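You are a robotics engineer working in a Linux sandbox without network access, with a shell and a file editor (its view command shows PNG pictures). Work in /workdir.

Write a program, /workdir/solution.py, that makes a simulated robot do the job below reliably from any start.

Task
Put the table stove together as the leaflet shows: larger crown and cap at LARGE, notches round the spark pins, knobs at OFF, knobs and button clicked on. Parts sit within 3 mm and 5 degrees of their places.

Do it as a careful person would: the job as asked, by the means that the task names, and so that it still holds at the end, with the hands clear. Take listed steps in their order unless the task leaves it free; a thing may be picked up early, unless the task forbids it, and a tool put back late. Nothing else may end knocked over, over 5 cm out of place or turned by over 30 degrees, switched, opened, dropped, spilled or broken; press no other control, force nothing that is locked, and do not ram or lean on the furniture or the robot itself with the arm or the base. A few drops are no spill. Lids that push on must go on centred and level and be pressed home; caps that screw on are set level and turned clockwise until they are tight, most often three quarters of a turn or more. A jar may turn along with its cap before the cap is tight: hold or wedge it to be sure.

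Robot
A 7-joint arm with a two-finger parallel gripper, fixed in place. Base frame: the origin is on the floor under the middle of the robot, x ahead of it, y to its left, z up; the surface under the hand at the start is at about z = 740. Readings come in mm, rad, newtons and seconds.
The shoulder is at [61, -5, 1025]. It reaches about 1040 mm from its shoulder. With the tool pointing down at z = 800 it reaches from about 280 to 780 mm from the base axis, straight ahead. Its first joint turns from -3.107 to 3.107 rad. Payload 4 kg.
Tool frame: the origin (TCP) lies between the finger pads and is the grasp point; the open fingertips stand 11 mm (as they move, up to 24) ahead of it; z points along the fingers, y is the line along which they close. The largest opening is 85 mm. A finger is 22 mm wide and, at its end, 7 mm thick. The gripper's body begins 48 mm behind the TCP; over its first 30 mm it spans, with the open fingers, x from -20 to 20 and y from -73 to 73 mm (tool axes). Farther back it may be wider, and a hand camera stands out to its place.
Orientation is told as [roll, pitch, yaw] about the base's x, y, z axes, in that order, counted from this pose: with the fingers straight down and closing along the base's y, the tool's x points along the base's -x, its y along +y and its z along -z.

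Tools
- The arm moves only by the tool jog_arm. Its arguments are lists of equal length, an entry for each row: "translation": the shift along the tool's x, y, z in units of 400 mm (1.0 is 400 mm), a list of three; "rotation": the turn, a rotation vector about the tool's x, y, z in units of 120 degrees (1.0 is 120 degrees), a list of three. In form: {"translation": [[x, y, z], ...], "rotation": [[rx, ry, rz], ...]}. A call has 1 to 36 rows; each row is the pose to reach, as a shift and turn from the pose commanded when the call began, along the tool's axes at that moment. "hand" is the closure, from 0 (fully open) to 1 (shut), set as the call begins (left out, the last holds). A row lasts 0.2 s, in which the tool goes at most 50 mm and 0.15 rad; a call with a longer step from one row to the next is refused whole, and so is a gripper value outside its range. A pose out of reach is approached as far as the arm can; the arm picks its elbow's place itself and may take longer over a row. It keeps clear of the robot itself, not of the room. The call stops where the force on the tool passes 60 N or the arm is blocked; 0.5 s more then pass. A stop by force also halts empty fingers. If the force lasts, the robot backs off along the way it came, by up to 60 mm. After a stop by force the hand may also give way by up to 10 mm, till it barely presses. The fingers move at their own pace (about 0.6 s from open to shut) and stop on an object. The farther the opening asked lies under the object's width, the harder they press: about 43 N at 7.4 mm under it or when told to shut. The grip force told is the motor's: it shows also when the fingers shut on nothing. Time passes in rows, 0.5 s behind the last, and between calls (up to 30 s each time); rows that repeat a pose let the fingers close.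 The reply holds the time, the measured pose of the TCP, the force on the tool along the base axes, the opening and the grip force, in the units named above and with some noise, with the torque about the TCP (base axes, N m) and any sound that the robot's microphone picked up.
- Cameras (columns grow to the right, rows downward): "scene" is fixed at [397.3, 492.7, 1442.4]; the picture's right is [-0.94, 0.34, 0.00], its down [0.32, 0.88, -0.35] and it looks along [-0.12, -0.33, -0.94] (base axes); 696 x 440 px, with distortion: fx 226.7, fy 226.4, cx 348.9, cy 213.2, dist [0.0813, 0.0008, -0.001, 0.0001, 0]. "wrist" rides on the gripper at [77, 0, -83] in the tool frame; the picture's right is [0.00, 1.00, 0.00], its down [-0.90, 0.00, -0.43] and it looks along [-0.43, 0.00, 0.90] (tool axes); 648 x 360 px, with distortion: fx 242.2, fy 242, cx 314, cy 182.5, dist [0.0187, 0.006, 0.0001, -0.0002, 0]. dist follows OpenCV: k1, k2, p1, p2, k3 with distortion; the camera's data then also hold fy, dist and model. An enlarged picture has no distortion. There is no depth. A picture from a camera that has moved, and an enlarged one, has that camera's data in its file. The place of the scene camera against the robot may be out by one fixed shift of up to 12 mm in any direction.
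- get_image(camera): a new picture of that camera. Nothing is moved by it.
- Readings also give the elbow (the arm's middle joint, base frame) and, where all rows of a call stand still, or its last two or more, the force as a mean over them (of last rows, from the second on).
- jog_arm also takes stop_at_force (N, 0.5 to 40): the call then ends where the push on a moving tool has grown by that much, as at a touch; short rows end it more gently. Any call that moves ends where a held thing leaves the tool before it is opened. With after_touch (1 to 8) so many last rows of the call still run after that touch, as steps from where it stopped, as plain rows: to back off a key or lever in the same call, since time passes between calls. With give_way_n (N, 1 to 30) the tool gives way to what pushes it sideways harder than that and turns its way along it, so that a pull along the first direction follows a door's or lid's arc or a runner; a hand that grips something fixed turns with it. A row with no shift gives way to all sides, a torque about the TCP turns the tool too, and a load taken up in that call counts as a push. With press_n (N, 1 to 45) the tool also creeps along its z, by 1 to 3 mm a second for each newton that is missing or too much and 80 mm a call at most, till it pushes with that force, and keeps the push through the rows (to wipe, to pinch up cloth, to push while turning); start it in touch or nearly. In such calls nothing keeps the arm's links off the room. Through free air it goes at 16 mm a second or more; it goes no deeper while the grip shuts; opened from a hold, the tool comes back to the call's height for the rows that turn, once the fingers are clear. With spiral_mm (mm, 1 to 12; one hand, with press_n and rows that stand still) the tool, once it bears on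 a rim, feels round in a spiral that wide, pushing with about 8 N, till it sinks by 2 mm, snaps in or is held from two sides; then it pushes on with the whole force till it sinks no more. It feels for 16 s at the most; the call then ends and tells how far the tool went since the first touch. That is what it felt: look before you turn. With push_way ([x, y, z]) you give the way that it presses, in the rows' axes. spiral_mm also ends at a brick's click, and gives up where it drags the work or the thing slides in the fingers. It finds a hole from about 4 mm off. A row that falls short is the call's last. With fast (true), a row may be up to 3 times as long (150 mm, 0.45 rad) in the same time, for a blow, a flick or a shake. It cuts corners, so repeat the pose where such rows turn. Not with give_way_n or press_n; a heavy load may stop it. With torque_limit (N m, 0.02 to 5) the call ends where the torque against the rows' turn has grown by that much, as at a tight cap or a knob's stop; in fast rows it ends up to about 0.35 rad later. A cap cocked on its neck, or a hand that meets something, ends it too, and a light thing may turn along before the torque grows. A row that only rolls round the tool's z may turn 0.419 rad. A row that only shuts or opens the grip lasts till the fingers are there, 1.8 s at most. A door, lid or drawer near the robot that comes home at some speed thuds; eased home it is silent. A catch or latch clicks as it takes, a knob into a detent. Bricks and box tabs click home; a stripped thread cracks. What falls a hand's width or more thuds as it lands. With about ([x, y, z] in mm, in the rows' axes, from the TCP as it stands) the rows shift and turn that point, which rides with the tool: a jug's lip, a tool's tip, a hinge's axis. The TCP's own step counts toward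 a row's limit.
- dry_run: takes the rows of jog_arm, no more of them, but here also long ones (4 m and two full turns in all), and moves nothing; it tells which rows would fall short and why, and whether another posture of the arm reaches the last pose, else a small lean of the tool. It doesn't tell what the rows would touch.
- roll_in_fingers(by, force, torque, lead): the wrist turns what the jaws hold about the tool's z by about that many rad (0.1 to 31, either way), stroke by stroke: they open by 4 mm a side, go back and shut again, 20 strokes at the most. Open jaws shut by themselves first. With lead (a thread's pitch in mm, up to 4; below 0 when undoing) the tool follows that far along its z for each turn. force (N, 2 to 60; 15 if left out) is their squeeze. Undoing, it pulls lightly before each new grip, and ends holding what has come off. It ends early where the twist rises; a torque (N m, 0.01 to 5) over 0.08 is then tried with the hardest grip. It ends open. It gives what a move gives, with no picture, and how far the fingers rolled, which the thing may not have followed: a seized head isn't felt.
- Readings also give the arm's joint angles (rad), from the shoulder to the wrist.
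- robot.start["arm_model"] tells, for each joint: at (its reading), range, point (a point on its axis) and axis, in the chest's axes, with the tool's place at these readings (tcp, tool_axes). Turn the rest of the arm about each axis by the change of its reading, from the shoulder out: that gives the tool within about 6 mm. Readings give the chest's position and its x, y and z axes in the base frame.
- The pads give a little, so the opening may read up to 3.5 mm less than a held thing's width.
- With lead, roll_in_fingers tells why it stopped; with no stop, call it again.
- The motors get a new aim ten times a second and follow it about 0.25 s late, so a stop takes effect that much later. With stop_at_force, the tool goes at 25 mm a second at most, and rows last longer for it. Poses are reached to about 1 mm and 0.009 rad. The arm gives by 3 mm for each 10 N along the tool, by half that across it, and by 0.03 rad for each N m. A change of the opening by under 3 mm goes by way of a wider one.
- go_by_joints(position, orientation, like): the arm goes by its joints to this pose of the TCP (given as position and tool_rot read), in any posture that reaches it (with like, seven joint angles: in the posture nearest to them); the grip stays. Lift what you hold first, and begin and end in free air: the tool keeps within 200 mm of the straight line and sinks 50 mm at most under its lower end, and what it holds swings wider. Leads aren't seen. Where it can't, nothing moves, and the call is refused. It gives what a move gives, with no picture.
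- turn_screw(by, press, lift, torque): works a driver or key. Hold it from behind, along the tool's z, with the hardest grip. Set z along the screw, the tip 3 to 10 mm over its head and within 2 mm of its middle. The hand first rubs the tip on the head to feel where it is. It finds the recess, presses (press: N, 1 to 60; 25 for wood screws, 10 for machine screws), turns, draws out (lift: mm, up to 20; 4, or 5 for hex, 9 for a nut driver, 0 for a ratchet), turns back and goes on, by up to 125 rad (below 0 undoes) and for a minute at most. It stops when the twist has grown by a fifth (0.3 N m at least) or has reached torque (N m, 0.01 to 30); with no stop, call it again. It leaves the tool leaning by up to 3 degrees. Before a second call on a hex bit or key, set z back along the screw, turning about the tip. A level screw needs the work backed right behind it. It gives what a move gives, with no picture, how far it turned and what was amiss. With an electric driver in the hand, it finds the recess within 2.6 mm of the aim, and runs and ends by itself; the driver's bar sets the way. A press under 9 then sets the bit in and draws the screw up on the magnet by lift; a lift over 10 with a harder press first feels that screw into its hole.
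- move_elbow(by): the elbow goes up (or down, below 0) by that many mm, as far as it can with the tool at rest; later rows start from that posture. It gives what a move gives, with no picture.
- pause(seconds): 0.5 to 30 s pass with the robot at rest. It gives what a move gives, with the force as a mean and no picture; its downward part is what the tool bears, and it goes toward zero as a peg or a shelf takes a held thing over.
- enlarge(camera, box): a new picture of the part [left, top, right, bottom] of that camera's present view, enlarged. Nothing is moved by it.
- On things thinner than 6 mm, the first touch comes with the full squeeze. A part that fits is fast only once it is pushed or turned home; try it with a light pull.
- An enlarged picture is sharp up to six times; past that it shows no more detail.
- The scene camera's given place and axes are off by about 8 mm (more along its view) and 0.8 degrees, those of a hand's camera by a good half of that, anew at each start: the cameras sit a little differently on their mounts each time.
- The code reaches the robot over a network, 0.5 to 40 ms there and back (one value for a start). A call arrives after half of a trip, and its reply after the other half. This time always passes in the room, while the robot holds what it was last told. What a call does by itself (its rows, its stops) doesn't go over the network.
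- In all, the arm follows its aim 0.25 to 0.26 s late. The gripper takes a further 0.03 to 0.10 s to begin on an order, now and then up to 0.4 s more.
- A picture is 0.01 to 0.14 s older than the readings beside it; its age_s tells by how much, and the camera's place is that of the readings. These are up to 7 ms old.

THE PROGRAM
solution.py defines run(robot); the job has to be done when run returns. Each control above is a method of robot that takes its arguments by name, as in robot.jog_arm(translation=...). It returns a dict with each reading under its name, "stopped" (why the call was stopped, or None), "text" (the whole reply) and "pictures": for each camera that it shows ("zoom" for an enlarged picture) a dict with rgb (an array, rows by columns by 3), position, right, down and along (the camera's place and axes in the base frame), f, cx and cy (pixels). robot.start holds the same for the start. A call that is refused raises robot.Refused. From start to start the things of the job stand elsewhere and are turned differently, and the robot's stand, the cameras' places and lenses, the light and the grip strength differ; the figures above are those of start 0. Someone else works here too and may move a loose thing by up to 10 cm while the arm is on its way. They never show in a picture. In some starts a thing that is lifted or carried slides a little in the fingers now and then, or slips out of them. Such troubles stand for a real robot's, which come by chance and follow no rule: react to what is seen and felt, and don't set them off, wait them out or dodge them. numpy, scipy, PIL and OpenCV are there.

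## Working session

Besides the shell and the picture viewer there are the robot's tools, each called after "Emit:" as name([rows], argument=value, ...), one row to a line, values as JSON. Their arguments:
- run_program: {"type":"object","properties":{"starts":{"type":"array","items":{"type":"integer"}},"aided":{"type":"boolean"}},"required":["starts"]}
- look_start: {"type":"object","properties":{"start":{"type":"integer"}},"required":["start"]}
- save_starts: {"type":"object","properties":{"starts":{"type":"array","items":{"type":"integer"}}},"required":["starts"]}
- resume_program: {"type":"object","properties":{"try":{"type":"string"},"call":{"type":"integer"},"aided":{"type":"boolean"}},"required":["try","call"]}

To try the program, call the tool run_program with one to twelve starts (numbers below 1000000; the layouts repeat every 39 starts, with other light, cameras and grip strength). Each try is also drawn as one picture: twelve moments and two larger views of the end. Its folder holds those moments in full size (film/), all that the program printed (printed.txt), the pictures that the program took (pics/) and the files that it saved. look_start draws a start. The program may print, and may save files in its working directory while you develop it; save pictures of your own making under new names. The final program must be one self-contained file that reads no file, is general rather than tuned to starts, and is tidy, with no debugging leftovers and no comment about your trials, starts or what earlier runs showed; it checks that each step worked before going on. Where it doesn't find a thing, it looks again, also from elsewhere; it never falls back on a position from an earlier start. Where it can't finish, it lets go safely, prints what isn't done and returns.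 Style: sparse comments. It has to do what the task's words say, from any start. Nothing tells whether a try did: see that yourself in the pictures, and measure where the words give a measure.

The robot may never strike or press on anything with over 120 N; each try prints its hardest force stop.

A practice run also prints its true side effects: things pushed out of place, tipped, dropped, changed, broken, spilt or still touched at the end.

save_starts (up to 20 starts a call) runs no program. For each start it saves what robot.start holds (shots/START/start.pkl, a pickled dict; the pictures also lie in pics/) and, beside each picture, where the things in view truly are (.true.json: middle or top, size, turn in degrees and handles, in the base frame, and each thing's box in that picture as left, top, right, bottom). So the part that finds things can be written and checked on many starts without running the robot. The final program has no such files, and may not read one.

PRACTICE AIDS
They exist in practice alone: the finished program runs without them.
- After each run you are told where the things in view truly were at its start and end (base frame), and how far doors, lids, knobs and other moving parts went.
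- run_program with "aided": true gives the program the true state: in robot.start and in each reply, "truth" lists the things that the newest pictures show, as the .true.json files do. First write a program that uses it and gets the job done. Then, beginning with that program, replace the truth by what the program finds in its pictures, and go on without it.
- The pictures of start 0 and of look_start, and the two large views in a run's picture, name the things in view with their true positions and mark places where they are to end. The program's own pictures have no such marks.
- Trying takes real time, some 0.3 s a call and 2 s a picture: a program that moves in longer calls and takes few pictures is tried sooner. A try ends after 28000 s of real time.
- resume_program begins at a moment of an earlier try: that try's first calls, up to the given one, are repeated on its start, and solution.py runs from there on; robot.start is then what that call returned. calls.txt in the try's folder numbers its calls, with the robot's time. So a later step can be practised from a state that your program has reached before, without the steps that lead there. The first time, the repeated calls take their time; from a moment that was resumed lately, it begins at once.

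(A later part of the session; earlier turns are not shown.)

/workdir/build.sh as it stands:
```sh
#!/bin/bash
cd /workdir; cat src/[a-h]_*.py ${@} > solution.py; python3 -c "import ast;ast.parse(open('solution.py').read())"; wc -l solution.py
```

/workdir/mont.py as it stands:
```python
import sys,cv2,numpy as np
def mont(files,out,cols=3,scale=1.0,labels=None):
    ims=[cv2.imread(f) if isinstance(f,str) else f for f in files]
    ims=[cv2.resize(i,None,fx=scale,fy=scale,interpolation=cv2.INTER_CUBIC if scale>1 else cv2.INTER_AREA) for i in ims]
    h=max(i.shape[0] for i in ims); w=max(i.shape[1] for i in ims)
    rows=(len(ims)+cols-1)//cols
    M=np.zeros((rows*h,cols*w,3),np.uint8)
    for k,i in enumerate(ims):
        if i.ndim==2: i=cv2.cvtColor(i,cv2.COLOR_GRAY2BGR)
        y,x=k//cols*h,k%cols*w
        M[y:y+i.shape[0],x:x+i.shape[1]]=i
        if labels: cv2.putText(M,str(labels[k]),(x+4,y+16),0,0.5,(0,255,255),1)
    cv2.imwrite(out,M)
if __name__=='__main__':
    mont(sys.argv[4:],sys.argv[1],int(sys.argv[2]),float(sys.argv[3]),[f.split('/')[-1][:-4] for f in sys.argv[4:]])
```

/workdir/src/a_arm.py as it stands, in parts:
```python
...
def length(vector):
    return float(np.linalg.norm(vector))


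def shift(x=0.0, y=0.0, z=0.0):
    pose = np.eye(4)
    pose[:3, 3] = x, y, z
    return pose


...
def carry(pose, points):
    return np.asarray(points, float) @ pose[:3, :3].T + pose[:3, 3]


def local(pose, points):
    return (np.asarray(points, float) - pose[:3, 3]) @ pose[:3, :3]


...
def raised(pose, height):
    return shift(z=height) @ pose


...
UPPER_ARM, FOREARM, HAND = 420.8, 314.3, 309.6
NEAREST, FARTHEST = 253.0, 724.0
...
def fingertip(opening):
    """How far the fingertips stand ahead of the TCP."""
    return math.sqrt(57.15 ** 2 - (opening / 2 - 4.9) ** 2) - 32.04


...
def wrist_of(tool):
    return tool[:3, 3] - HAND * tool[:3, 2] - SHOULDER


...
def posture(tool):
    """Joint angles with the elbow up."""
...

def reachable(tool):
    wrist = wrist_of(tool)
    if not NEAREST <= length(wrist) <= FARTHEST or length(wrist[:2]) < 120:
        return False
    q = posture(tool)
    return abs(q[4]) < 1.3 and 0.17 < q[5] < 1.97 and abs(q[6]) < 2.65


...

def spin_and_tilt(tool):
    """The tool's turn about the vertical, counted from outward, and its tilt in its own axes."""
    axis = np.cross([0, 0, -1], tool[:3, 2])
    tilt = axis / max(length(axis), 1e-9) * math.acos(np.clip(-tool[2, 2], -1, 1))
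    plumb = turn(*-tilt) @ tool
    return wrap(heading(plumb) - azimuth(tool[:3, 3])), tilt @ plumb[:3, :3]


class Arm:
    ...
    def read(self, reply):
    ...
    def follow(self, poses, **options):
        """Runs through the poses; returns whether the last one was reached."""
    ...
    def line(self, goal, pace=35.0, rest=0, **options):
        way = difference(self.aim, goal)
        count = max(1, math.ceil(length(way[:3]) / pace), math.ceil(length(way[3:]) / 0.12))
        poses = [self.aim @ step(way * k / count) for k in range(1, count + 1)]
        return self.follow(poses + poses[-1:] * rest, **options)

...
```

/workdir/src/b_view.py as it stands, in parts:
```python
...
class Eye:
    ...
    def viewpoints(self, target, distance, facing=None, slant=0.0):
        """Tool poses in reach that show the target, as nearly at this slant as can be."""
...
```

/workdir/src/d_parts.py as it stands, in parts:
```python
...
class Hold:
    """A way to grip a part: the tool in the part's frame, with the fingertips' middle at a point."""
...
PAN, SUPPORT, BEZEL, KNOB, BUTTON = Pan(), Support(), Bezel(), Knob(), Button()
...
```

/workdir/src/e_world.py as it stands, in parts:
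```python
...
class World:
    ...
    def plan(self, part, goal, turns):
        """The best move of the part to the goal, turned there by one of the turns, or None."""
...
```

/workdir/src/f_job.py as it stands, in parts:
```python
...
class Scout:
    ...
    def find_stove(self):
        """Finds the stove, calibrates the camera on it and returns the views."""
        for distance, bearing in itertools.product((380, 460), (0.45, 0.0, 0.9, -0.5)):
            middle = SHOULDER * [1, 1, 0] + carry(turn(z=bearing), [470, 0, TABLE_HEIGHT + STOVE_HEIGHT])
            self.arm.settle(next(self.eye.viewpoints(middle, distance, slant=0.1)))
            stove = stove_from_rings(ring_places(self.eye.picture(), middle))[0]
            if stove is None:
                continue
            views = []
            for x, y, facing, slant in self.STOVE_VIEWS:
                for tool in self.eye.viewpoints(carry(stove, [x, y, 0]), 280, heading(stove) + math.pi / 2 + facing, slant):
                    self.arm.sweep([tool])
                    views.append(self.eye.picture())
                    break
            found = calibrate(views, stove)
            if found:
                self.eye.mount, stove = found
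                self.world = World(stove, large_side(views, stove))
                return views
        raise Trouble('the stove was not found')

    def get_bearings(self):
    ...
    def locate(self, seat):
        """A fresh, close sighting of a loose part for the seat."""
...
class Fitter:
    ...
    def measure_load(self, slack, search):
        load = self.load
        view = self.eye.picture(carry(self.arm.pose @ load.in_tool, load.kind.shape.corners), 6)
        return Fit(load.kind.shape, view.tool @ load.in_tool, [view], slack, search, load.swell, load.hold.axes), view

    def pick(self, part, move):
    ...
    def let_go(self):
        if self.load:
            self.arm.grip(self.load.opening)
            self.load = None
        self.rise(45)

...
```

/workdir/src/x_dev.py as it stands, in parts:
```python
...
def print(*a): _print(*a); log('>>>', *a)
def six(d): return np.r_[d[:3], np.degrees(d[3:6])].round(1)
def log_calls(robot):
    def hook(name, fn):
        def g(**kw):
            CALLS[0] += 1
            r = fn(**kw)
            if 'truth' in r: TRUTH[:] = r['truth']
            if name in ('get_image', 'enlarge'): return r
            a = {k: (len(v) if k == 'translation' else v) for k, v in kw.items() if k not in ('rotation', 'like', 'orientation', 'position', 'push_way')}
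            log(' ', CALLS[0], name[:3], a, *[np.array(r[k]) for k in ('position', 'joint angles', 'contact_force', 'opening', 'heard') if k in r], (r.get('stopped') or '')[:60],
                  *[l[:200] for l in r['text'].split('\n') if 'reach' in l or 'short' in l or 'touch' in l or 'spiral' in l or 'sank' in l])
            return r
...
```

```bash
cd /workdir/runs; for s in 1 2 4; do echo == $s; tail -n 32 017_start$s/log.txt | head -24 | cut -c1-330; done
```

```text
== 1
39 recognise<examine<scan large crown score 0.97 sight 1.00 swell -0.2 [ 0.2 -0.2  0.3 -0.  -0.   0.2] [620.2 362.6 744.9] lean 0.2 TRUE d=[0.1 0.7 0.9] yaw 0 tilt 0
  40 jog {'translation': 8} [563.3 461.5 997.5] [-2.1  -1.06 -1.75  0.69 -1.18  1.69  0.41] [ 0.5 -0.6 -0.7] 85.4 
42 recognise<examine<scan pan support score 0.99 sight 1.00 swell -0.2 [-0.  0. -0.  0. -0.  0.] [541.6 528.1 744. ] lean 0.1 TRUE d=[0.6 1.1 0.1] yaw -0 tilt 0
  43 jog {'translation': 9} [330.7 496.2 906.2] [-1.45 -1.04 -1.69  1.46 -1.16  1.41  0.81] [-0.5  0.2 -0.1] 85.4 
44 recognise<examine<locate drip pan score 1.00 sight 1.00 swell -0.1 [-0.   0.   0.   0.3  0.1 -0. ] [361.4 550.7 744.1] lean 1.1 TRUE d=[0.5 0.6 0.1] yaw 0 tilt 0
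  45 jog {'translation': 4, 'hand': 0.8} [330.9 496.2 906.3] [-1.45 -1.04 -1.69  1.46 -1.16  1.41  0.81] [ 0.1 -1.1 -0.9] 17.3 
  46 jog {'translation': 15} [325.1 505.5 825.4] [-1.47 -1.04 -1.94  1.56 -1.14  1.1   2.17] [ 0.1 -0.2 -0.3] 17.3 
47 pick<fill<work drip pan score 0.81 sight 1.00 swell -0.1 [-0.  -0.  -0.1 -0.2 -0.5 -0. ] [361.4 550.7 744. ] lean 0.6 TRUE d=[ 0.4  0.7 -0. ] yaw -0 tilt 0
  48 jog {'translation': 2} [324.3 505.7 819.5] [-1.46 -1.06 -1.94  1.55 -1.13  1.1   2.16] [-0.3  0.   0.4] 17.3 
  49 jog {'translation': 9, 'stop_at_force': 4} [323.4 508.6 774.3] [-1.48 -1.12 -2.    1.57 -1.21  1.03  2.2 ] [0.  0.6 0. ] 17.3 
50 measure_load<pick<fill drip pan score 0.64 sight 0.78 swell -0.4 [-0.7 -0.1  0.7  0.6 -0.7 -0.1] [360.  550.5 744.2] lean 0.9 TRUE d=[-1.1  0.5  0.2] yaw -0 tilt 0
  51 jog {'translation': 4, 'hand': 1.0} [323.3 508.5 774.2] [-1.48 -1.12 -2.    1.57 -1.21  1.03  2.2 ] [ 0.   0.4 -0.7] 4.0 
52 measure_load<pick<fill drip pan score 0.68 sight 0.75 swell -0.4 [-1.6  1.8  1.2  0.5 -0.6 -0. ] [359.1 552.4 744.6] lean 0.7 TRUE d=[-0.9  0.4  0.6] yaw -0 tilt 0
  53 jog {'translation': 3} [322.1 506.4 804. ] [-1.46 -1.08 -1.96  1.56 -1.16  1.08  2.17] [-0.1  0.1 -0.9] 4.0 
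  54 jog {'translation': 17} [478.3 202.9 890.1] [-2.79 -0.5  -3.06  1.75 -0.26  0.87  3.06] [ 0.1  0.2 -1.4] 4.0  out of reach, approached as far as the arm can: row 13 (row 13: joint 3, 7 at its end (1 is at the shoulder); short by 24.0 mm and 0.052 rad)
>>> the arm was stopped on its way: out of reach
  55 jog {'translation': 4, 'hand': 0.8} [478.3 203.  890.1] [-2.79 -0.5  -3.06  1.75 -0.26  0.87  3.06] [ 0.1 -0.3 -0.4] 16.9 
  56 jog {'translation': 3} [474.5 202.4 935.2] [-2.73 -0.44 -2.97  1.69 -0.28  1.    3.06] [-0.4  0.   0. ] 16.9 
  57 jog {'translation': 22} [390.5 -77.9 920.3] [-2.67 -0.31 -2.11  2.1  -0.48  0.85  1.93] [ 0.5 -0.3  0. ] 16.9 
  58 jog {'translation': 24} [ 330.5 -281.7  911.6] [-3.06 -0.81 -1.54  2.01 -1.01  1.24  1.39] [-0.1 -0.6 -0.4] 16.9  out of reach, approached as far as the arm can: row 19 (row 19: joint 1 at its end (1 is at the shoulder); short by 7.0 mm and 0.052 rad)
>>> the arm was stopped on its way: out of reach
  59 jog {'translation': 3} [ 330.7 -282.8  956.1] [-3.02 -0.76 -1.47  1.93 -0.91  1.32  1.31] [-0.4 -0.6  0.2] 16.9 
  60 jog {'translation': 5} [ 328.  -294.9  944.9] [-3.06 -0.74 -1.53  1.94 -0.91  1.26  1.22] [-0.8  0.4  0.6] 16.9  out of reach, approached as far as the arm can: row 1 (row 1: joint 1 at its end (1 is at the shoulder); short by 4.0 mm and 0.017 rad)
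>>> the arm was stopped on its way: out of reach
== 2
  47 jog {'translation': 10, 'stop_at_force': 4} [323.  537.3 772.7] [-1.47 -1.34 -1.77  1.18 -1.11  1.38  0.48] [ 0.1 -0.8  0.1] 17.1 
48 measure_load<pick<fill drip pan score 0.58 sight 0.76 swell -0.4 [ 0.3  0.5  0.  -0.1 -0.5  0. ] [372.4 509.2 743.3] lean 0.7 TRUE d=[-0.7  0.2 -0.7] yaw -0 tilt 0
  49 jog {'translation': 4, 'hand': 1.0} [323.  537.4 773. ] [-1.47 -1.34 -1.77  1.18 -1.11  1.38  0.48] [ 0.8 -0.1  0. ] 4.7 
50 measure_load<pick<fill drip pan score 0.66 sight 0.69 swell -0.3 [-0.6  0.1  0.9  0.3 -0.4 -0. ] [371.4 508.9 744. ] lean 0.5 TRUE d=[-0.7  0.9  0. ] yaw -0 tilt 0
  51 jog {'translation': 3} [324.3 538.1 803.2] [-1.47 -1.3  -1.76  1.16 -1.08  1.43  0.48] [-0.4 -0.5 -0.8] 4.7 
  52 jog {'translation': 17} [425.6 121.4 854.8] [-2.01 -0.68 -1.88  2.16 -1.05  0.84  2.69] [ 0.  -0.4 -1.5] 4.7 
53 measure_load<check_load<put drip pan score 0.58 sight 0.69 swell -0.3 [-0.4  0.1  1.1  0.7  0.7 -0. ] [477.8 140.6 826.1] lean 0.7 TRUE d=[-1.1 -0.4  0.1] yaw 0 tilt 0
  54 jog {'translation': 2} [425.2 121.2 850.7] [-2.01 -0.69 -1.89  2.17 -1.07  0.81  2.71] [ 0.6  0.  -1.2] 4.7 
  55 jog {'translation': 11, 'stop_at_force': 6} [425.6 121.8 824.1] [-2.07 -0.73 -1.97  2.21 -1.19  0.77  2.81] [-1.3 -0.8  0.4] 4.7 stopped in row 11: the force on the tool changed by as much 
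down drip pan [ 0.26  1.38  2.48 -0.   -0.    0.  ] True [-1.3 -0.8  0.4]
  56 jog {'translation': 8, 'press_n': 3} [425.7 121.5 824. ] [-2.08 -0.73 -1.97  2.21 -1.19  0.77  2.82] [-0.9 -0.9  3.3] 4.7 
ease [ 0.15  1.21  2.38  0.   -0.    0.  ] False [-0.66 -0.11  2.17] []
  57 jog {'translation': 4, 'hand': 0.8} [426.1 121.6 822.9] [-2.08 -0.73 -1.97  2.21 -1.2   0.77  2.82] [ 0.4 -0.6  0.5] 16.8 
  58 jog {'translation': 3} [425.  121.6 868. ] [-1.98 -0.65 -1.84  2.16 -1.02  0.84  2.67] [ 0.  -0.1 -0.4] 16.8 
59 fill<work<run drip pan score 0.55 sight 0.86 swell -0.2 [ 1.3 -0.1 -0.  -0.   0.   0. ] [480.6 140.8 793.6] lean 0.0 TRUE d=[ 0.6 -0.1 -1.4] yaw -0 tilt 0
  60 jog {'translation': 20} [ 362.  -211.7  899.2] [-2.82 -0.83 -1.52  2.08 -1.    1.2   1.64] [ 0.6 -0.1 -0.4] 16.8 
  61 jog {'translation': 10} [ 346.  -289.3  902.6] [-3.06 -0.91 -1.52  1.97 -1.06  1.3   1.4 ] [ 0.  -0.3 -0.7] 16.8  out of reach, approached as far as the arm can: row 4 (row 4: joint 1 at its end (1 is at the shoulder); short by 8.0 mm and 0.035 rad)
>>> the arm was stopped on its way: out of reach
  62 jog {'translation': 4} [ 345.6 -287.7  948.2] [-3.02 -0.84 -1.45  1.9  -0.97  1.37  1.33] [-0.7  0.4 -1.2] 16.8 
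  63 jog {'translation': 6} [ 344.3 -301.   944.3] [-3.06 -0.77 -1.56  1.89 -0.92  1.26  1.21] [-0.6  0.5 -0.6] 16.8  out of reach, approached as far as the arm can: row 1 (row 1: joint 1 at its end (1 is at the shoulder); short by 11.0 mm and 0.052 rad)
>>> the arm was stopped on its way: out of reach
  64 jog {'translation': 3} [ 342.6 -300.6  989.2] [-3.02 -0.71 -1.49  1.81 -0.83  1.35  1.15] [-0.5 -0.2 -0.5] 16.8 
  65 jog {'translation': 5} [ 342.2 -310.8  981. ] [-3.06 -0.76 -1.48  1.81 -0.88  1.35  1.15] [0.6 0.2 0. ] 16.8  out of reach, approached as far as the arm can: row 1 (row 1: joint 1 at its end (1 is at the shoulder); short by 21.0 mm and 0.07 rad)
>>> the arm was stopped on its way: out of reach
== 4
  48 jog {'translation': 10, 'stop_at_force': 4} [315.5 417.1 775.8] [-1.5  -1.28 -1.68  1.83 -1.5   1.46  0.36] [-0.5  0.1 -0.4] 16.7 
49 measure_load<pick<fill drip pan score 0.62 sight 0.76 swell -0.3 [ 1.7 -1.5 -0.4  0.8 -0.1 -0.5] [303.9 474.7 744.4] lean 0.8 TRUE d=[-0.1 -0.4  0.4] yaw 0 tilt 0
  50 jog {'translation': 4, 'hand': 1.0} [315.4 417.1 775.9] [-1.5  -1.28 -1.68  1.83 -1.5   1.46  0.36] [0.1 0.4 0.7] 4.7 
51 measure_load<pick<fill drip pan score 0.72 sight 0.70 swell -0.2 [ 3.1 -2.9  0.4  0.6 -0.2 -0. ] [304.9 473.2 745.1] lean 0.6 TRUE d=[-0.1 -0.8  1.1] yaw 0 tilt 0
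  52 jog {'translation': 2} [314.7 417.3 805.3] [-1.49 -1.23 -1.64  1.81 -1.44  1.49  0.33] [-1.3 -0.3 -0.9] 4.7 
  53 jog {'translation': 13} [429.6 133.5 860. ] [-2.12 -1.03 -1.57  1.98 -1.18  1.51  0.92] [ 0.4 -0.1 -0.9] 4.7 
54 measure_load<check_load<put drip pan score 0.72 sight 0.71 swell -0.2 [ 0.1  0.   0.1 -0.5 -0.1 -0. ] [429.5 189.9 828.3] lean 0.7 TRUE d=[-0.5 -1.   0.3] yaw 0 tilt 1
  55 jog {'translation': 2} [428.  134.4 855.9] [-2.12 -1.03 -1.58  2.   -1.19  1.5   0.94] [0.6 0.7 0.3] 4.7 
  56 jog {'translation': 11, 'stop_at_force': 6} [428.  133.6 829.4] [-2.14 -1.07 -1.63  2.04 -1.25  1.46  0.97] [ 1.1 -2.9 -0.7] 5.0 stopped in row 11: the force on the tool changed by as much 
down drip pan [ 0.88 -0.36  3.5  -0.   -0.01 -0.01] True [ 1.1 -2.9 -0.7]
  57 jog {'translation': 8, 'press_n': 3} [428.  133.7 826.7] [-2.14 -1.07 -1.64  2.04 -1.26  1.46  0.98] [ 2.2 -3.6  1.9] 5.0 
ease [ 0.68 -0.23  0.91  0.   -0.01 -0.  ] False [ 2.48 -3.49  0.89] []
  58 jog {'translation': 4, 'hand': 0.8} [428.1 133.6 826.8] [-2.14 -1.07 -1.64  2.04 -1.26  1.46  0.97] [ 0.8 -0.3  0.1] 16.9 
  59 jog {'translation': 3} [427.1 135.4 871.1] [-2.11 -1.   -1.56  1.99 -1.16  1.5   0.92] [-0.3  0.1  0.1] 16.9 
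60 fill<work<run drip pan score 0.57 sight 0.87 swell 0.3 [0.1 0.4 0.3 1.1 0.6 0. ] [429.2 190.7 795. ] lean 1.2 TRUE d=[ 0.2 -0.5  0. ] yaw 0 tilt 0
  61 jog {'translation': 12} [ 302.7 -260.5  901.4] [-3.03 -0.88 -1.43  2.12 -1.04  1.29  1.13] [-0.4  0.6 -0.3] 16.9 
  62 jog {'translation': 4} [ 299.  -275.   903.5] [-3.06 -0.76 -1.54  2.1  -0.98  1.15  1.04] [0.2 0.6 0. ] 16.9  out of reach, approached as far as the arm can: row 1 (row 1: joint 1 at its end (1 is at the shoulder); short by 22.0 mm and 0.035 rad)
>>> the arm was stopped on its way: out of reach
  63 jog {'translation': 3} [ 298.1 -276.   949.2] [-3.   -0.71 -1.45  2.02 -0.87  1.24  0.95] [-0.4  0.1 -1. ] 16.9 
  64 jog {'translation': 4} [ 292.8 -291.   938.8] [-3.06 -0.68 -1.53  2.02 -0.86  1.17  0.94] [0.2 0.  0.7] 16.9  out of reach, approached as far as the arm can: row 1 (row 1: joint 1 at its end (1 is at the shoulder); short by 16.0 mm and 0.017 rad)
>>> the arm was stopped on its way: out of reach
  65 jog {'translation': 4} [ 293.6 -288.8  984.2] [-2.99 -0.63 -1.44  1.93 -0.77  1.26  0.85] [ 0.6 -0.1 -0.5] 16.9 
  66 jog {'translation': 4} [ 291.  -302.9  964.6] [-3.06 -0.68 -1.46  1.96 -0.84  1.24  0.92] [-0.1  0.1  0.7] 16.9  out of reach, approached as far as the arm can: row 1 (row 1: joint 1 at its end (1 is at the shoulder); short by 14.0 mm and 0.017 rad)
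>>> the arm was stopped on its way: out of reach
```

```bash
cd /workdir/runs; grep -n 'support' 017_start3/log.txt | head -3 | cut -c1-100; awk '/pick<fill<work pan support/{f=1} f' 017_start3/log.txt | head -48 | cut -c1-240
```

```text
11:21 recognise<examine<scan pan support score 0.97 sight 0.99 swell -0.1 [-0.  0. -0. -0.  0.  0.] 
25:39 recognise<examine<scan pan support score 0.98 sight 0.98 swell -0.0 [ 0.  0. -0. -0. -0. -0.] 
153:160 recognise<examine<locate pan support score 0.99 sight 1.00 swell 0.0 [ 0.  0. -0.  0.  0.  0
163 pick<fill<work pan support score 0.77 sight 1.00 swell 0.0 [-0.   0.2 -0.1  0.3 -0.1 -0. ] [552.2 505.8 741.9] lean 1.3 TRUE d=[ 0.4 -0.6 -1.1] yaw 0 tilt 1
  164 jog {'translation': 2} [494.5 520.8 847.4] [ 0.76  1.14 -0.44  0.64  0.41  1.44  0.32] [0.  0.1 0.6] 60.7 
  165 jog {'translation': 10, 'stop_at_force': 4} [493.5 520.4 802.1] [ 0.75  1.18 -0.43  0.7   0.41  1.34  0.31] [ 0.  -0.5  0.6] 60.7 
166 measure_load<pick<fill pan support score 0.94 sight 0.80 swell 0.1 [ 0.2  1.2  0.1 -0.3  0.4  0. ] [551.6 505.8 742. ] lean 1.5 TRUE d=[-0.3 -0.6 -1. ] yaw 0 tilt 1
  167 jog {'translation': 4, 'hand': 1.0} [493.  520.7 802.5] [ 0.75  1.18 -0.43  0.7   0.41  1.34  0.31] [-0.3  0.   1. ] 47.8 
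168 measure_load<pick<fill pan support score 0.96 sight 0.77 swell 0.1 [ 0.1  0.2 -0.2 -0.4  0.4  0.1] [552.1 505.9 742. ] lean 1.5 TRUE d=[ 0.1 -0.5 -1. ] yaw 0 tilt 1
  169 jog {'translation': 3} [493.1 519.1 831.7] [ 0.76  1.15 -0.43  0.68  0.41  1.39  0.32] [ 0.1 -0.4 -4.6] 47.8 
  170 jog {'translation': 16} [491.1 333.1 926.8] [ 0.43  0.69 -0.42  1.31  0.29  1.2  -0.15] [ 1.2 -1.3 -0.2] 0.1 stopped in row 10: the held thing left the tool; the command
>>> the arm was stopped on its way: stopped in row 10: the held thing left the tool; the commanded pose is now the measured one
  171 jog {'translation': 4, 'hand': 0.2941176470588235} [488.9 335.6 926. ] [ 0.43  0.69 -0.42  1.31  0.29  1.19 -0.15] [-0.2  0.1  0.4] 60.4 
  172 jog {'translation': 4} [488.8 336.4 973. ] [ 0.44  0.65 -0.43  1.23  0.27  1.31 -0.13] [-0.1 -0.2  0.4] 60.4 
  173 jog {'translation': 15} [ 497.7 -151.8  967.5] [-0.39  0.37 -0.07  1.67  0.03  1.   -0.  ] [ 0.4 -0.1 -0.9] 60.1 
  174 jog {'translation': 11} [ 499.1 -468.5  967.9] [-0.78  0.73  0.09  1.05 -0.07  1.19  0.04] [ 0.  -0.1 -0.3] 60.1 
175 recognise<examine<locate pan support score 0.98 sight 1.00 swell 0.1 [ 0.  0. -0.  0. -0.  0.] [ 541.9 -514.9  742.1] lean 1.4 TRUE d=[ 1.  -0.5 -0.9] yaw -0 tilt 1
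  176 jog {'translation': 4, 'hand': 0.2941176470588235} [ 499.1 -468.1  968.3] [-0.78  0.73  0.09  1.05 -0.06  1.19  0.04] [-0.3  0.7  1.1] 60.0 
  177 jog {'translation': 7} [ 483.1 -532.3  852. ] [-0.86  1.11  0.18  0.62 -0.17  1.44 -0.33] [0.8 0.3 0.1] 59.9 
178 pick<fill<work pan support score 0.96 sight 1.00 swell 0.0 [ 0.1 -0.1  0.2  0.  -0.1  0. ] [ 542.  -515.   742.3] lean 1.4 TRUE d=[ 1.1 -0.5 -0.7] yaw -0 tilt 1
  179 jog {'translation': 2} [ 483.4 -532.4  847.4] [-0.86  1.11  0.18  0.63 -0.17  1.43 -0.33] [-0.3 -0.4  1. ] 59.9 
  180 jog {'translation': 9, 'stop_at_force': 4} [ 485.  -533.4  802.2] [-0.85  1.16  0.18  0.67 -0.18  1.34 -0.33] [-0.5  0.4  0.1] 59.9 
181 measure_load<pick<fill pan support score 0.91 sight 0.79 swell 0.1 [-0.1  0.5 -0.9  0.3  0.3  0.1] [ 541.6 -514.9  741.8] lean 1.5 TRUE d=[ 0.7 -0.4 -1.1] yaw -0 tilt 1
  182 jog {'translation': 4, 'hand': 1.0} [ 485.  -533.6  802.5] [-0.86  1.16  0.17  0.68 -0.18  1.34 -0.33] [-0.8 -0.2  0. ] 48.1 
183 measure_load<pick<fill pan support score 0.93 sight 0.75 swell 0.0 [ 1.9  0.3 -1.4  0.2  0.6  0.1] [ 543.9 -514.7  741.8] lean 1.4 TRUE d=[ 1.  -0.2 -1.2] yaw -0 tilt 1
  184 jog {'translation': 3} [ 484.6 -534.   832.8] [-0.85  1.14  0.18  0.63 -0.17  1.41 -0.34] [-0.4 -0.7 -5.3] 48.1 
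  185 jog {'translation': 14} [ 475.6 -426.   925.4] [-0.71  0.78  0.21  1.08 -0.17  1.3  -0.53] [1.  1.1 0.7] 0.1 stopped in row 7: the held thing left the tool; the commande
>>> the arm was stopped on its way: stopped in row 7: the held thing left the tool; the commanded pose is now the measured one
  186 jog {'translation': 4, 'hand': 0.2941176470588235} [ 474.2 -428.8  924.2] [-0.72  0.79  0.21  1.08 -0.17  1.3  -0.53] [-0.3 -1.2 -0.3] 60.4 
  187 jog {'translation': 3} [ 474.  -428.7  969.5] [-0.72  0.76  0.22  0.99 -0.17  1.42 -0.54] [0.6 0.5 0.1] 60.4 
  188 jog {'translation': 8} [ 533.7 -406.1  994.8] [-0.68  0.67  0.06  1.07 -0.04  1.23  0.03] [-0.4 -1.6  0. ] 60.4 
190 recognise<examine<scan pan support score 0.98 sight 1.00 swell -0.1 [-0. -0. -0. -0.  0. -0.] [ 529.2 -514.3  741.8] lean 1.4 TRUE d=[ 0.3  0.2 -1.1] yaw -0 tilt 1
  191 jog {'translation': 9} [ 296.9 -365.   994.5] [-0.86  0.23  0.17  1.78 -0.06  0.96  0.05] [ 0.1 -1.1  0.6] 60.4 
  193 jog {'translation': 12} [249.1 -15.1 998.1] [-0.06 -0.31  0.02  2.27  0.01  1.1   0.  ] [-0.1 -0.2  0. ] 60.4 
  195 jog {'translation': 13} [312.8 332.1 995.4] [ 0.5   0.24 -0.51  1.81  0.15  0.96 -0.15] [ 0.1 -0.2 -0.9] 60.4 
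  197 jog {'translation': 9} [550.6 358.9 997.8] [ 0.46  0.65 -0.33  1.14  0.23  1.21 -0.14] [-0.4  0.1  0.4] 60.4 
  199 jog {'translation': 15} [ 501.  -167.   981.2] [-0.51  0.35 -0.12  1.67 -0.04  0.98  0.52] [ 0.9 -0.1  0.3] 60.4 
  200 jog {'translation': 11} [ 468.6 -504.3  967.1] [-0.96  0.8  -0.04  0.92 -0.1   1.31  0.84] [0.5 0.3 0.7] 60.4 
201 recognise<examine<locate pan support score 0.99 sight 1.00 swell 0.1 [ 0. -0. -0.  0. -0. -0.] [ 529.4 -514.4  742.1] lean 1.3 TRUE d=[ 0.4  0.1 -0.9] yaw -0 tilt 1
  202 jog {'translation': 4, 'hand': 0.2941176470588235} [ 469.7 -504.1  966.7] [-0.96  0.8  -0.04  0.92 -0.1   1.31  0.83] [-0.6 -0.5 -0.3] 60.4 
  203 jog {'translation': 12} [ 471.2 -526.9  850. ] [-0.84  1.07  0.26  0.73 -0.25  1.38 -0.37] [0.9 0.  0.8] 60.4 
204 pick<fill<work pan support score 0.95 sight 1.00 swell 0.0 [ 0.  -0.  -0.1  0.1 -0.   0. ] [ 529.4 -514.4  742. ] lean 1.5 TRUE d=[ 0.4  0.  -1. ] yaw -0 tilt 1
  205 jog {'translation': 2} [ 469.8 -527.4  846.2] [-0.83  1.07  0.26  0.74 -0.24  1.38 -0.37] [-0.3 -0.5 -0.4] 60.4 
  206 jog {'translation': 9, 'stop_at_force': 4} [ 469.4 -527.1  800.5] [-0.83  1.11  0.26  0.8  -0.25  1.28 -0.36] [-0.1 -0.1 -0.8] 60.4 
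207 measure_load<pick<fill pan support score 0.93 sight 0.78 swell 0.0 [ 0.1  0.2 -0.4  0.2  0.2  0. ] [ 529.3 -514.5  742. ] lean 1.5 TRUE d=[ 0.4 -0.1 -0.9] yaw -0 tilt 1
  208 jog {'translation': 4, 'hand': 1.0} [ 469.1 -527.3  800.7] [-0.83  1.11  0.26  0.8  -0.25  1.28 -0.36] [-0.8  0.1  0. ] 47.9 
209 measure_load<pick<fill pan support score 0.90 sight 0.75 swell 0.0 [ 0.4  0.2 -0.7  0.3  0.3  0. ] [ 529.4 -514.7  742. ] lean 1.5 TRUE d=[ 0.5 -0.3 -1. ] yaw -0 tilt 1
  210 jog {'translation': 3} [ 469.3 -527.2  832.7] [-0.84  1.08  0.26  0.76 -0.25  1.34 -0.36] [ 0.7 -0.4 -1.1] 37.7 
  211 jog {'translation': 14} [ 469.5 -527.8  831.9] [-0.84  1.08  0.26  0.76 -0.24  1.34 -0.36] [ 0.2 -0.1  2.2] 0.0 stopped in row 1: the held thing left the tool; the commande
>>> the arm was stopped on its way: stopped in row 1: the held thing left the tool; the commanded pose is now the measured one
  212 jog {'translation': 4, 'hand': 0.2941176470588235} [ 469.  -527.5  830.9] [-0.84  1.08  0.26  0.76 -0.24  1.34 -0.36] [ 0.3 -0.3 -0.6] 59.6 
```

```bash
cd /workdir/runs; for s in 1 2; do echo == $s; grep '^  ' 017_start$s/log.txt | head -14 | cut -c1-130; done; cd ..; python3 mont.py v/m1.png 2 1 runs/016_start0/f0164* runs/016_start0/f0167* runs/017_start3/f0168* runs/017_start3/f0183* runs/017_start3/f0207* runs/017_start3/f0209*; cat runs/013_start22/printed.txt | cut -c1-220 | head -40
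```

```text
== 1
  2 go_ {} [ 402.3  165.1 1072.4] [ 0.1  -0.01 -0.34  1.82 -0.01  1.06  0.02] [ 0.2 -0.2 -0.4] 85.4 
  4 jog {'translation': 5} [433.7  81.7 971.8] [ 0.04  0.1  -0.25  2.05  0.15  0.73 -0.39] [ 0.6 -0.2  0.3] 85.4 
  6 jog {'translation': 16} [491.7 152.4 980. ] [-0.14  0.44 -0.54  1.6   0.07  1.1   1.19] [-0.3 -0.8 -0.2] 85.4 
  8 jog {'translation': 7} [491.9  28.  910.6] [-0.86  0.79 -0.73  1.72 -0.29  1.02  1.99] [-0.6  0.3  0. ] 85.4 
  10 jog {'translation': 18} [518.1 193.6 990. ] [ 0.45  0.58  0.14  1.25 -0.12  1.44 -0.3 ] [-0.4  0.   0.4] 85.4 
  12 jog {'translation': 9} [396.1 -26.2 943.4] [ 0.27 -0.09  0.39  2.5  -0.18  0.19  0.31] [0.  0.2 0.3] 85.4 
  14 jog {'translation': 15} [489.6 139.3 913.7] [ 0.54  0.82 -0.28  1.38  0.71  1.6  -2.58] [-0.1 -0.3  0.4] 85.4 
  16 jog {'translation': 7} [491.3  12.6 980.5] [-0.16  0.41 -0.45  1.62  0.36  1.21 -1.96] [0.4 0.5 0.5] 85.4 
  18 jog {'translation': 11} [ 555.7 -306.3  996.5] [-0.89  0.65 -0.63  1.24  0.42  1.21 -0.28] [ 0.2 -0.3 -0.5] 85.4 
  25 jog {'translation': 9} [ 318.4 -274.7  996.2] [-1.38  0.15 -0.64  1.92  0.13  0.94 -0.12] [0.7 1.2 0. ] 85.4 
  30 jog {'translation': 13} [248.1  63.4 993.3] [-1.19 -0.66 -0.68  2.3  -0.55  1.31  1.04] [ 0.  -0.4 -0.1] 85.4 
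  33 jog {'translation': 13} [327.8 429.8 995.9] [-1.4  -0.88 -1.54  1.52 -1.01  1.51  0.82] [-0.4  0.2 -0.2] 85.4 
  40 jog {'translation': 8} [563.3 461.5 997.5] [-2.1  -1.06 -1.75  0.69 -1.18  1.69  0.41] [ 0.5 -0.6 -0.7] 85.4 
  43 jog {'translation': 9} [330.7 496.2 906.2] [-1.45 -1.04 -1.69  1.46 -1.16  1.41  0.81] [-0.5  0.2 -0.1] 85.4 
== 2
  2 go_ {} [ 401.6  165.5 1072. ] [ 0.19 -0.01 -0.26  1.82 -0.01  1.06  0.01] [ 0.2 -0.6  0.2] 85.1 
  4 jog {'translation': 6} [421.   31.8 973.4] [ 0.02  0.05 -0.09  2.11  0.05  0.72 -0.14] [0.  0.3 0.2] 85.1 
  6 jog {'translation': 16} [481.   99.7 979.4] [-0.12  0.36 -0.31  1.68 -0.07  1.09  1.42] [-0.8  0.2  0.4] 85.1 
  8 jog {'translation': 7} [479.6 -22.2 911.8] [-0.78  0.71 -0.42  1.68 -0.46  1.18  2.25] [ 0.4 -0.1  0.4] 85.1 
  10 jog {'translation': 18} [507.1 141.9 992. ] [ 0.49  0.52  0.34  1.36 -0.19  1.41 -0.14] [-0.3  0.6  0.1] 85.1 
  12 jog {'translation': 9} [383.3 -80.7 943.2] [ 0.57 -0.14  0.94  2.5  -0.34  0.24  0.7 ] [1.  0.3 0.5] 85.1 
  14 jog {'translation': 16} [481.2  87.9 912.8] [ 0.41  0.76 -0.36  1.54  0.78  1.54 -2.62] [0.  0.1 0.7] 85.1 
  16 jog {'translation': 7} [479.8 -35.6 981.4] [-0.34  0.38 -0.53  1.67  0.39  1.19 -1.89] [-0.1  0.1  0.2] 85.1 
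  18 jog {'translation': 11} [ 539.5 -352.9  995.2] [-0.98  0.69 -0.69  1.19  0.48  1.24 -0.31] [ 0.   0.5 -0.9] 85.1 
  25 jog {'translation': 9} [ 300.8 -320.4  993.9] [-1.54  0.23 -0.75  1.85  0.22  0.95 -0.22] [-0.2  0.1  0.4] 85.1 
  29 jog {'translation': 13} [249.5  23.9 997.7] [-1.35 -0.6  -0.74  2.25 -0.47  1.32  0.93] [-0.5  0.3  0.4] 85.1 
  31 jog {'translation': 13} [305.7 378.5 994.3] [-1.3  -0.81 -1.47  1.7  -0.94  1.45  0.9 ] [-0.8  0.  -0.7] 85.1 
  38 jog {'translation': 9} [542.1 410.2 995.7] [-2.   -1.   -1.71  1.   -1.11  1.62  0.56] [ 0.1  0.6 -0.6] 85.1 
  41 jog {'translation': 8} [339.7 456.5 905.6] [-1.45 -1.   -1.68  1.58 -1.13  1.36  0.87] [-0.7 -0.3 -0.8] 85.1 
settled [ 0.248  0.088 -0.066 -0.004 -0.001  0.001] [ 0.19  -0.01  -0.255  1.822  0.     1.061  0.003] [ 0.45 -0.02  0.    1.83  0.    1.06 -0.  ]
first 0.45 9 True
  err [-0.058 -1.034 -1.448  0.006  0.004 -0.003] [-0.103 -0.792 -1.275] [-0.501 -0.808]
  err [ 0.139 -0.306  0.43   0.005 -0.002 -0.   ] [ 0.079 -0.089  0.301] [-0.901  0.979]
  err [-0.449 -0.721 -0.391 -0.005 -0.001 -0.003] [-0.15  -0.228 -0.206] [-1.155  1.389]
  err [ 0.059 -0.043 -0.395  0.005 -0.003 -0.002] [-0.02  -0.034 -0.211] [-0.412 -0.489]
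  err [-0.135 -0.059 -0.087 -0.002 -0.     0.001] [-0.04  -0.064 -0.022] [ 0.073 -2.15 ]
  err [-0.378  0.211  0.093  0.002 -0.002 -0.001] [-0.094  0.087  0.024] [-0.035 -2.016]
mount [ 1.3263e+00  1.0772e+00  3.6109e+00  5.5000e-03  6.6000e-03 -1.0000e-04] [296.32 484.   794.76] -45.58 0.06350820541919688
Traceback (most recent call last):
  File "solution.py", line 601, in run
    c = np.array(t['centre']); s = np.array(t['size']) / 2
                                            ~^^^^^^^^
KeyError: 'size'
```

View /workdir/v/m1.png

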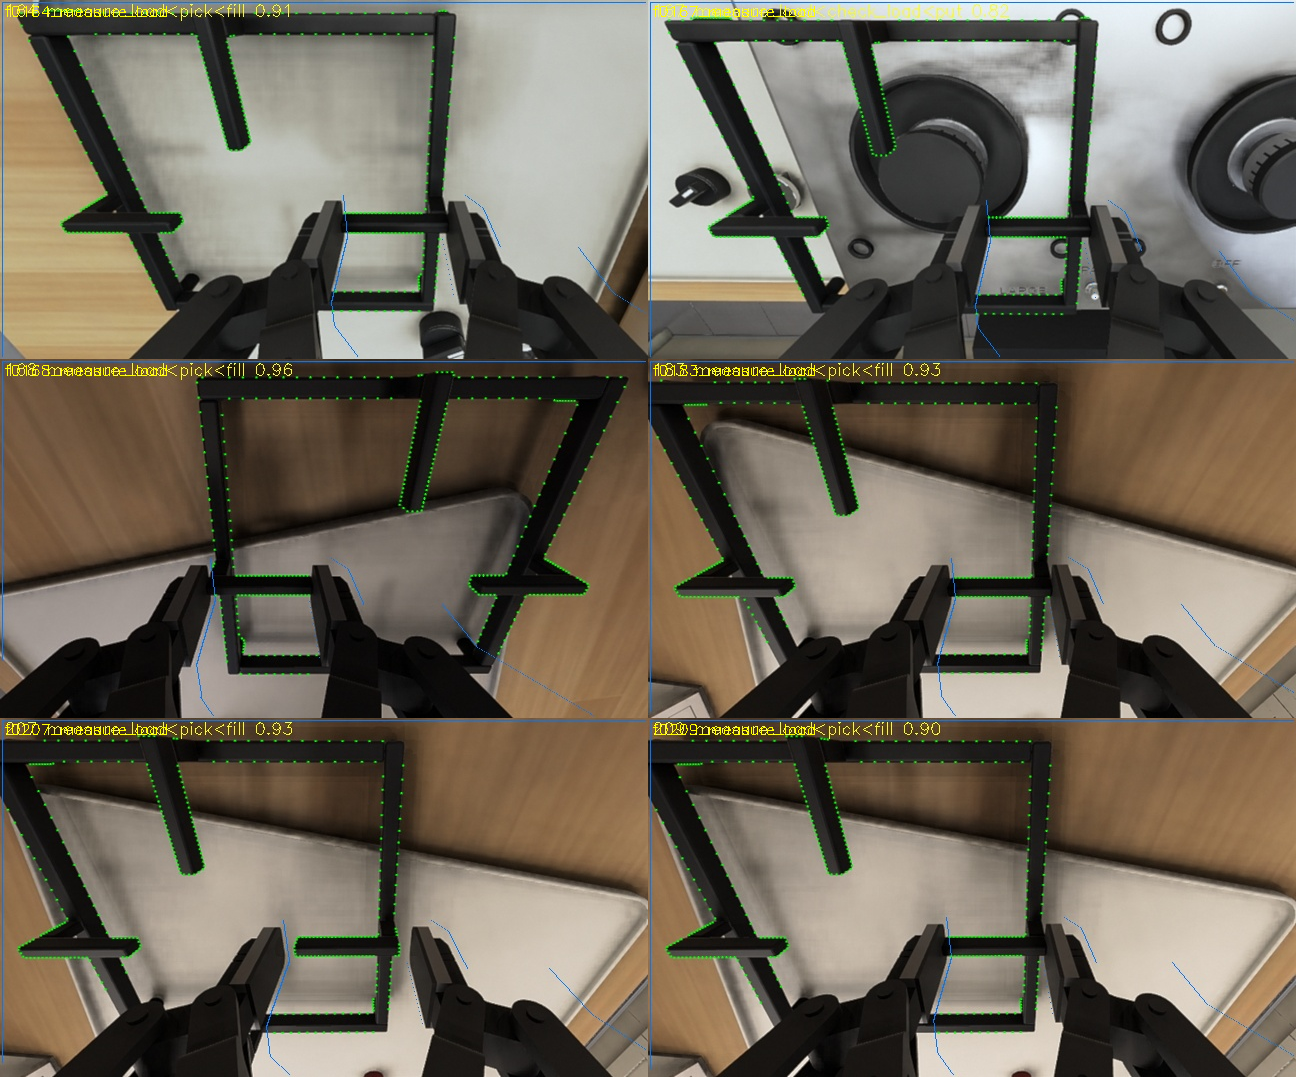

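```bash
cd /workdir; python3 - <<'E'
p='src/a_arm.py'; s=open(p).read()
a=s.index('def reachable(tool):'); b=s.index('def spin_and_tilt')
s=s[:a]+'''def reach_at(height):
    """How near and how far out the wrist may be at that height over the shoulder.

    The upper arm keeps leaning forward: past the upright, the shoulder would wind itself up.
    """
    elbow = UPPER_ARM * np.array([math.sin(0.13), math.cos(0.13)])
    near = max(math.sqrt(max(NEAREST ** 2 - height ** 2, 0)),
               elbow[0] + math.sqrt(max(FOREARM ** 2 - (elbow[1] - height) ** 2, 0)))
    return near, math.sqrt(max(FARTHEST ** 2 - height ** 2, 0))


def reachable(tool):
    wrist = wrist_of(tool)
    near, far = reach_at(wrist[2])
    if not near <= length(wrist[:2]) <= far:
        return False
    q = posture(tool)
    return abs(q[4]) < 1.3 and 0.17 < q[5] < 1.97 and abs(q[6]) < 2.65


def within_reach(tool):
    """The pose, moved toward or away from the robot as far as the reach demands."""
    wrist = wrist_of(tool)
    near, far = reach_at(wrist[2])
    radius = length(wrist[:2])
    return shift(*wrist[:2] * (np.clip(radius, near - 5, far + 5) / radius - 1)) @ tool


'''+s[b:]
open(p,'w').write(s)
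p='src/f_job.py'; s=open(p).read()
s=s.replace("viewpoints(middle, distance, slant=0.1)","viewpoints(middle, distance)")
open(p,'w').write(s)
E
sed -i "s/'contact_force', 'opening', 'heard'/'contact_force', 'opening', 'grip_force', 'heard'/" src/x_dev.py
cat > src/x_exp.py <<'E'

def run(robot):
    log_calls(robot)
    F = Fitter(robot); F.scout.get_bearings(); w = F.world; arm = F.arm
    w.filled = w.seats[:6]; seat = w.seats[6]
    for name, holds in (('cross49', [Hold(5.4, (49 * s, 0, 31)) for s in (1, -1)]),
                        ('cross73', [Hold(5.4, (73 * s, 0, 25)) for s in (1, -1)]),
                        ('long36', [Hold(48, (0, 61 * s, 36.5)) for s in (1, -1)]),
                        ('long28', [Hold(48, (0, 61 * s, 28)) for s in (1, -1)])):
        SUPPORT.holds = holds
        part = F.scout.locate(seat)
        move = w.plan(part, part.pose, [0]); F.pick(part, move); low = arm.aim
        out = []
        try:
            arm.line(raised(low, 16), pace=10, rest=1)
            for k in range(4):
                fit, view = F.measure_load([3, 3, 3, 0.1, 0.1, 0.05], 6); out.append(six(fit.change))
                if k < 3:
                    for _ in range(2): arm.follow([shift(20) @ raised(low, 16), shift(0, 20) @ raised(low, 16), raised(low, 26), raised(low, 16)] * 2 + [raised(low, 16)])
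            print(name, arm.opening, *out)
        except Trouble as t: print(name, t)
        arm.line(low, pace=4, stop_at_force=8); F.let_go(); w.loose.append(part)
E
./build.sh src/x_dev.py src/x_exp.py; sed -n '156,161p' runs/017_start3/calls.txt | cut -c1-150
```

```text
1317 solution.py
156 215.4 s jog_arm
157 215.4 s enlarge
158 219.4 s jog_arm
159 221.7 s jog_arm
160 221.7 s enlarge
161 223.1 s jog_arm
```

Emit:
resume_program(try="017_start3", call=160, aided=true)

```text
start 3: the program ran to its end; ended at 388 s after 135 calls; force stops 0; side effects: none; picture: runs/018_start3/film.png
truly, at the start (base frame, mm): table stove middle [460.0, -21.0, 780.0], turned -91.0 degrees; drip pan middle [361.0, 450.0, 751.0], turned -90.0 degrees; large notched crown middle [722.0, 277.0, 750.0], turned -146.0 degrees; large flame cap middle [477.0, 258.0, 750.0], turned -164.0 degrees; square pan support middle [552.0, 507.0, 766.0], turned -103.0 degrees; knob bezel middle [405.0, 270.0, 753.0], turned -90.0 degrees; drip pan middle [361.0, -490.0, 751.0], turned -90.0 degrees; small notched crown middle [577.0, -289.0, 754.0], turned 10.0 degrees; small flame cap middle [493.0, -317.0, 750.0], turned -90.0 degrees; square pan support middle [541.0, -515.0, 766.0], turned -74.0 degrees; knob bezel middle [405.0, -310.0, 753.0], turned -90.0 degrees; pointer knob middle [420.0, 330.0, 756.0], turned -120.0 degrees; pointer knob middle [342.0, -321.0, 756.0], turned -116.0 degrees; spark button middle [418.0, -354.0, 751.0], turned 156.0 degrees; stove leaflet middle [779.0, -116.0, 873.0], turned -88.0 degrees; large burner tray middle [465.0, 375.0, 745.0], turned -90.0 degrees
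truly, at the end (base frame, mm): table stove middle [460.0, -21.0, 780.0], turned -91.0 degrees; drip pan middle [483.0, 90.0, 802.0], turned -50.0 degrees; large notched crown middle [484.0, 89.0, 813.0], turned 169.0 degrees; large flame cap middle [463.0, 259.0, 750.0], turned -168.0 degrees; square pan support middle [558.0, 506.0, 766.0], turned -101.0 degrees; knob bezel middle [405.0, 270.0, 753.0], turned -90.0 degrees; drip pan middle [477.0, -132.0, 802.0], turned -79.0 degrees; small notched crown middle [478.0, -131.0, 813.0], turned -179.0 degrees; small flame cap middle [476.0, -131.0, 828.0], turned -113.0 degrees; square pan support middle [541.0, -515.0, 766.0], turned -74.0 degrees; knob bezel middle [405.0, -310.0, 753.0], turned -90.0 degrees; pointer knob middle [420.0, 330.0, 756.0], turned -120.0 degrees; pointer knob middle [342.0, -321.0, 756.0], turned -116.0 degrees; spark button middle [418.0, -354.0, 751.0], turned 156.0 degrees; large burner tray middle [465.0, 375.0, 745.0], turned -90.0 degrees; blue napkin middle [765.0, 555.0, 762.0]
cross49 5.9 [-0.9 -0.  -0.4 -0.   6.9  0. ] [-1.  -0.  -1.   0.   7.4 -0. ] [-1.1 -0.  -1.7  0.   7.2 -0. ] [-1.1  0.  -2.1 -0.1  6.7  0. ]
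cross73 5.8 [-0.2 -0.  -1.  -0.   5.7  0. ] [-0.2 -0.  -1.3  0.   5.3  0. ] [-0.3 -0.  -1.8  0.   5.2 -0.1] [-0.4  0.  -2.3  0.3  4.7  0.2]
long36 0.0 [ 0.1  0.1 -0.6  1.5 -0.3  0.1] [-1.3 -0.6 -5.4  0.2  0.1  1.7] [-1.2 -0.1 -4.4 -1.9  0.3  1.4] [-1.4 -0.3 -3.4 -1.1  0.1  1.5]
long28 47.6 [ 0.1 -0.  -0.  -0.1 -0.2  0. ] [ 0.1 -0.  -0.  -0.1 -0.2  0. ] [ 0.1 -0.  -0.  -0.1 -0.2  0. ] [ 0.1 -0.  -0.  -0.  -0.1  0. ]
```

```bash
cd /workdir; grep "'hand': 1.0" runs/018_start3/log.txt | cut -c1-200
cat > src/x_exp.py <<'E'

def run(robot):
    log_calls(robot)
    F = Fitter(robot); F.scout.get_bearings(); w = F.world; arm = F.arm
    seat = w.seats[7]
    for depth in (30, 32, 33.5, 35):
        SUPPORT.holds = [Hold(48, (0, 61 * s, depth)) for s in (1, -1)]
        part = F.scout.locate(seat)
        move = w.plan(part, part.pose, [0]); F.pick(part, move); low = arm.aim
        tip = local(part.pose, carry(arm.pose, [0, 0, fingertip(48)]))[2]
        out = []
        try:
            arm.line(raised(low, 16), pace=10, rest=1)
            for k in range(3):
                fit, view = F.measure_load([3, 3, 3, 0.1, 0.1, 0.05], 6); out.append(six(fit.change)[2:5])
                if k < 2:
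                    for _ in range(2): arm.follow([shift(10) @ raised(low, 16), shift(0, 10) @ raised(low, 16), raised(low, 36), raised(low, 16)] * 3 + [raised(low, 16)])
            print(depth, round(tip, 1), arm.opening, robot.pause(seconds=0.5)['grip_force'], *out)
        except Trouble as t: print(depth, t)
        arm.line(low, pace=4, stop_at_force=8); F.let_go(); w.loose.append(part)
E
./build.sh src/x_dev.py src/x_exp.py
```

```text
  44 jog {'translation': 4, 'hand': 1.0} [540.6 459.6 799. ] [ 0.78  1.1   0.03  0.82 -0.01  1.24  0.59] [ 0.  -0.7  0.9] 5.9 21.9 
  68 jog {'translation': 4, 'hand': 1.0} [535.9 435.7 793.4] [ 0.74  1.05 -0.02  0.94  0.03  1.16  0.59] [ 0.7 -0.2 -0.4] 5.8 23.0 
  92 jog {'translation': 4, 'hand': 1.0} [492.5 522.4 801.1] [ 0.88  1.15 -0.01  0.71  0.02  1.31  0.46] [-1.   0.2  2.8] 47.7 22.5 
  120 jog {'translation': 4, 'hand': 1.0} [498.9 519.  791.9] [ 0.86  1.16 -0.03  0.7   0.04  1.3   0.49] [0.4 0.4 0.7] 47.6 22.2 
1315 solution.py
```

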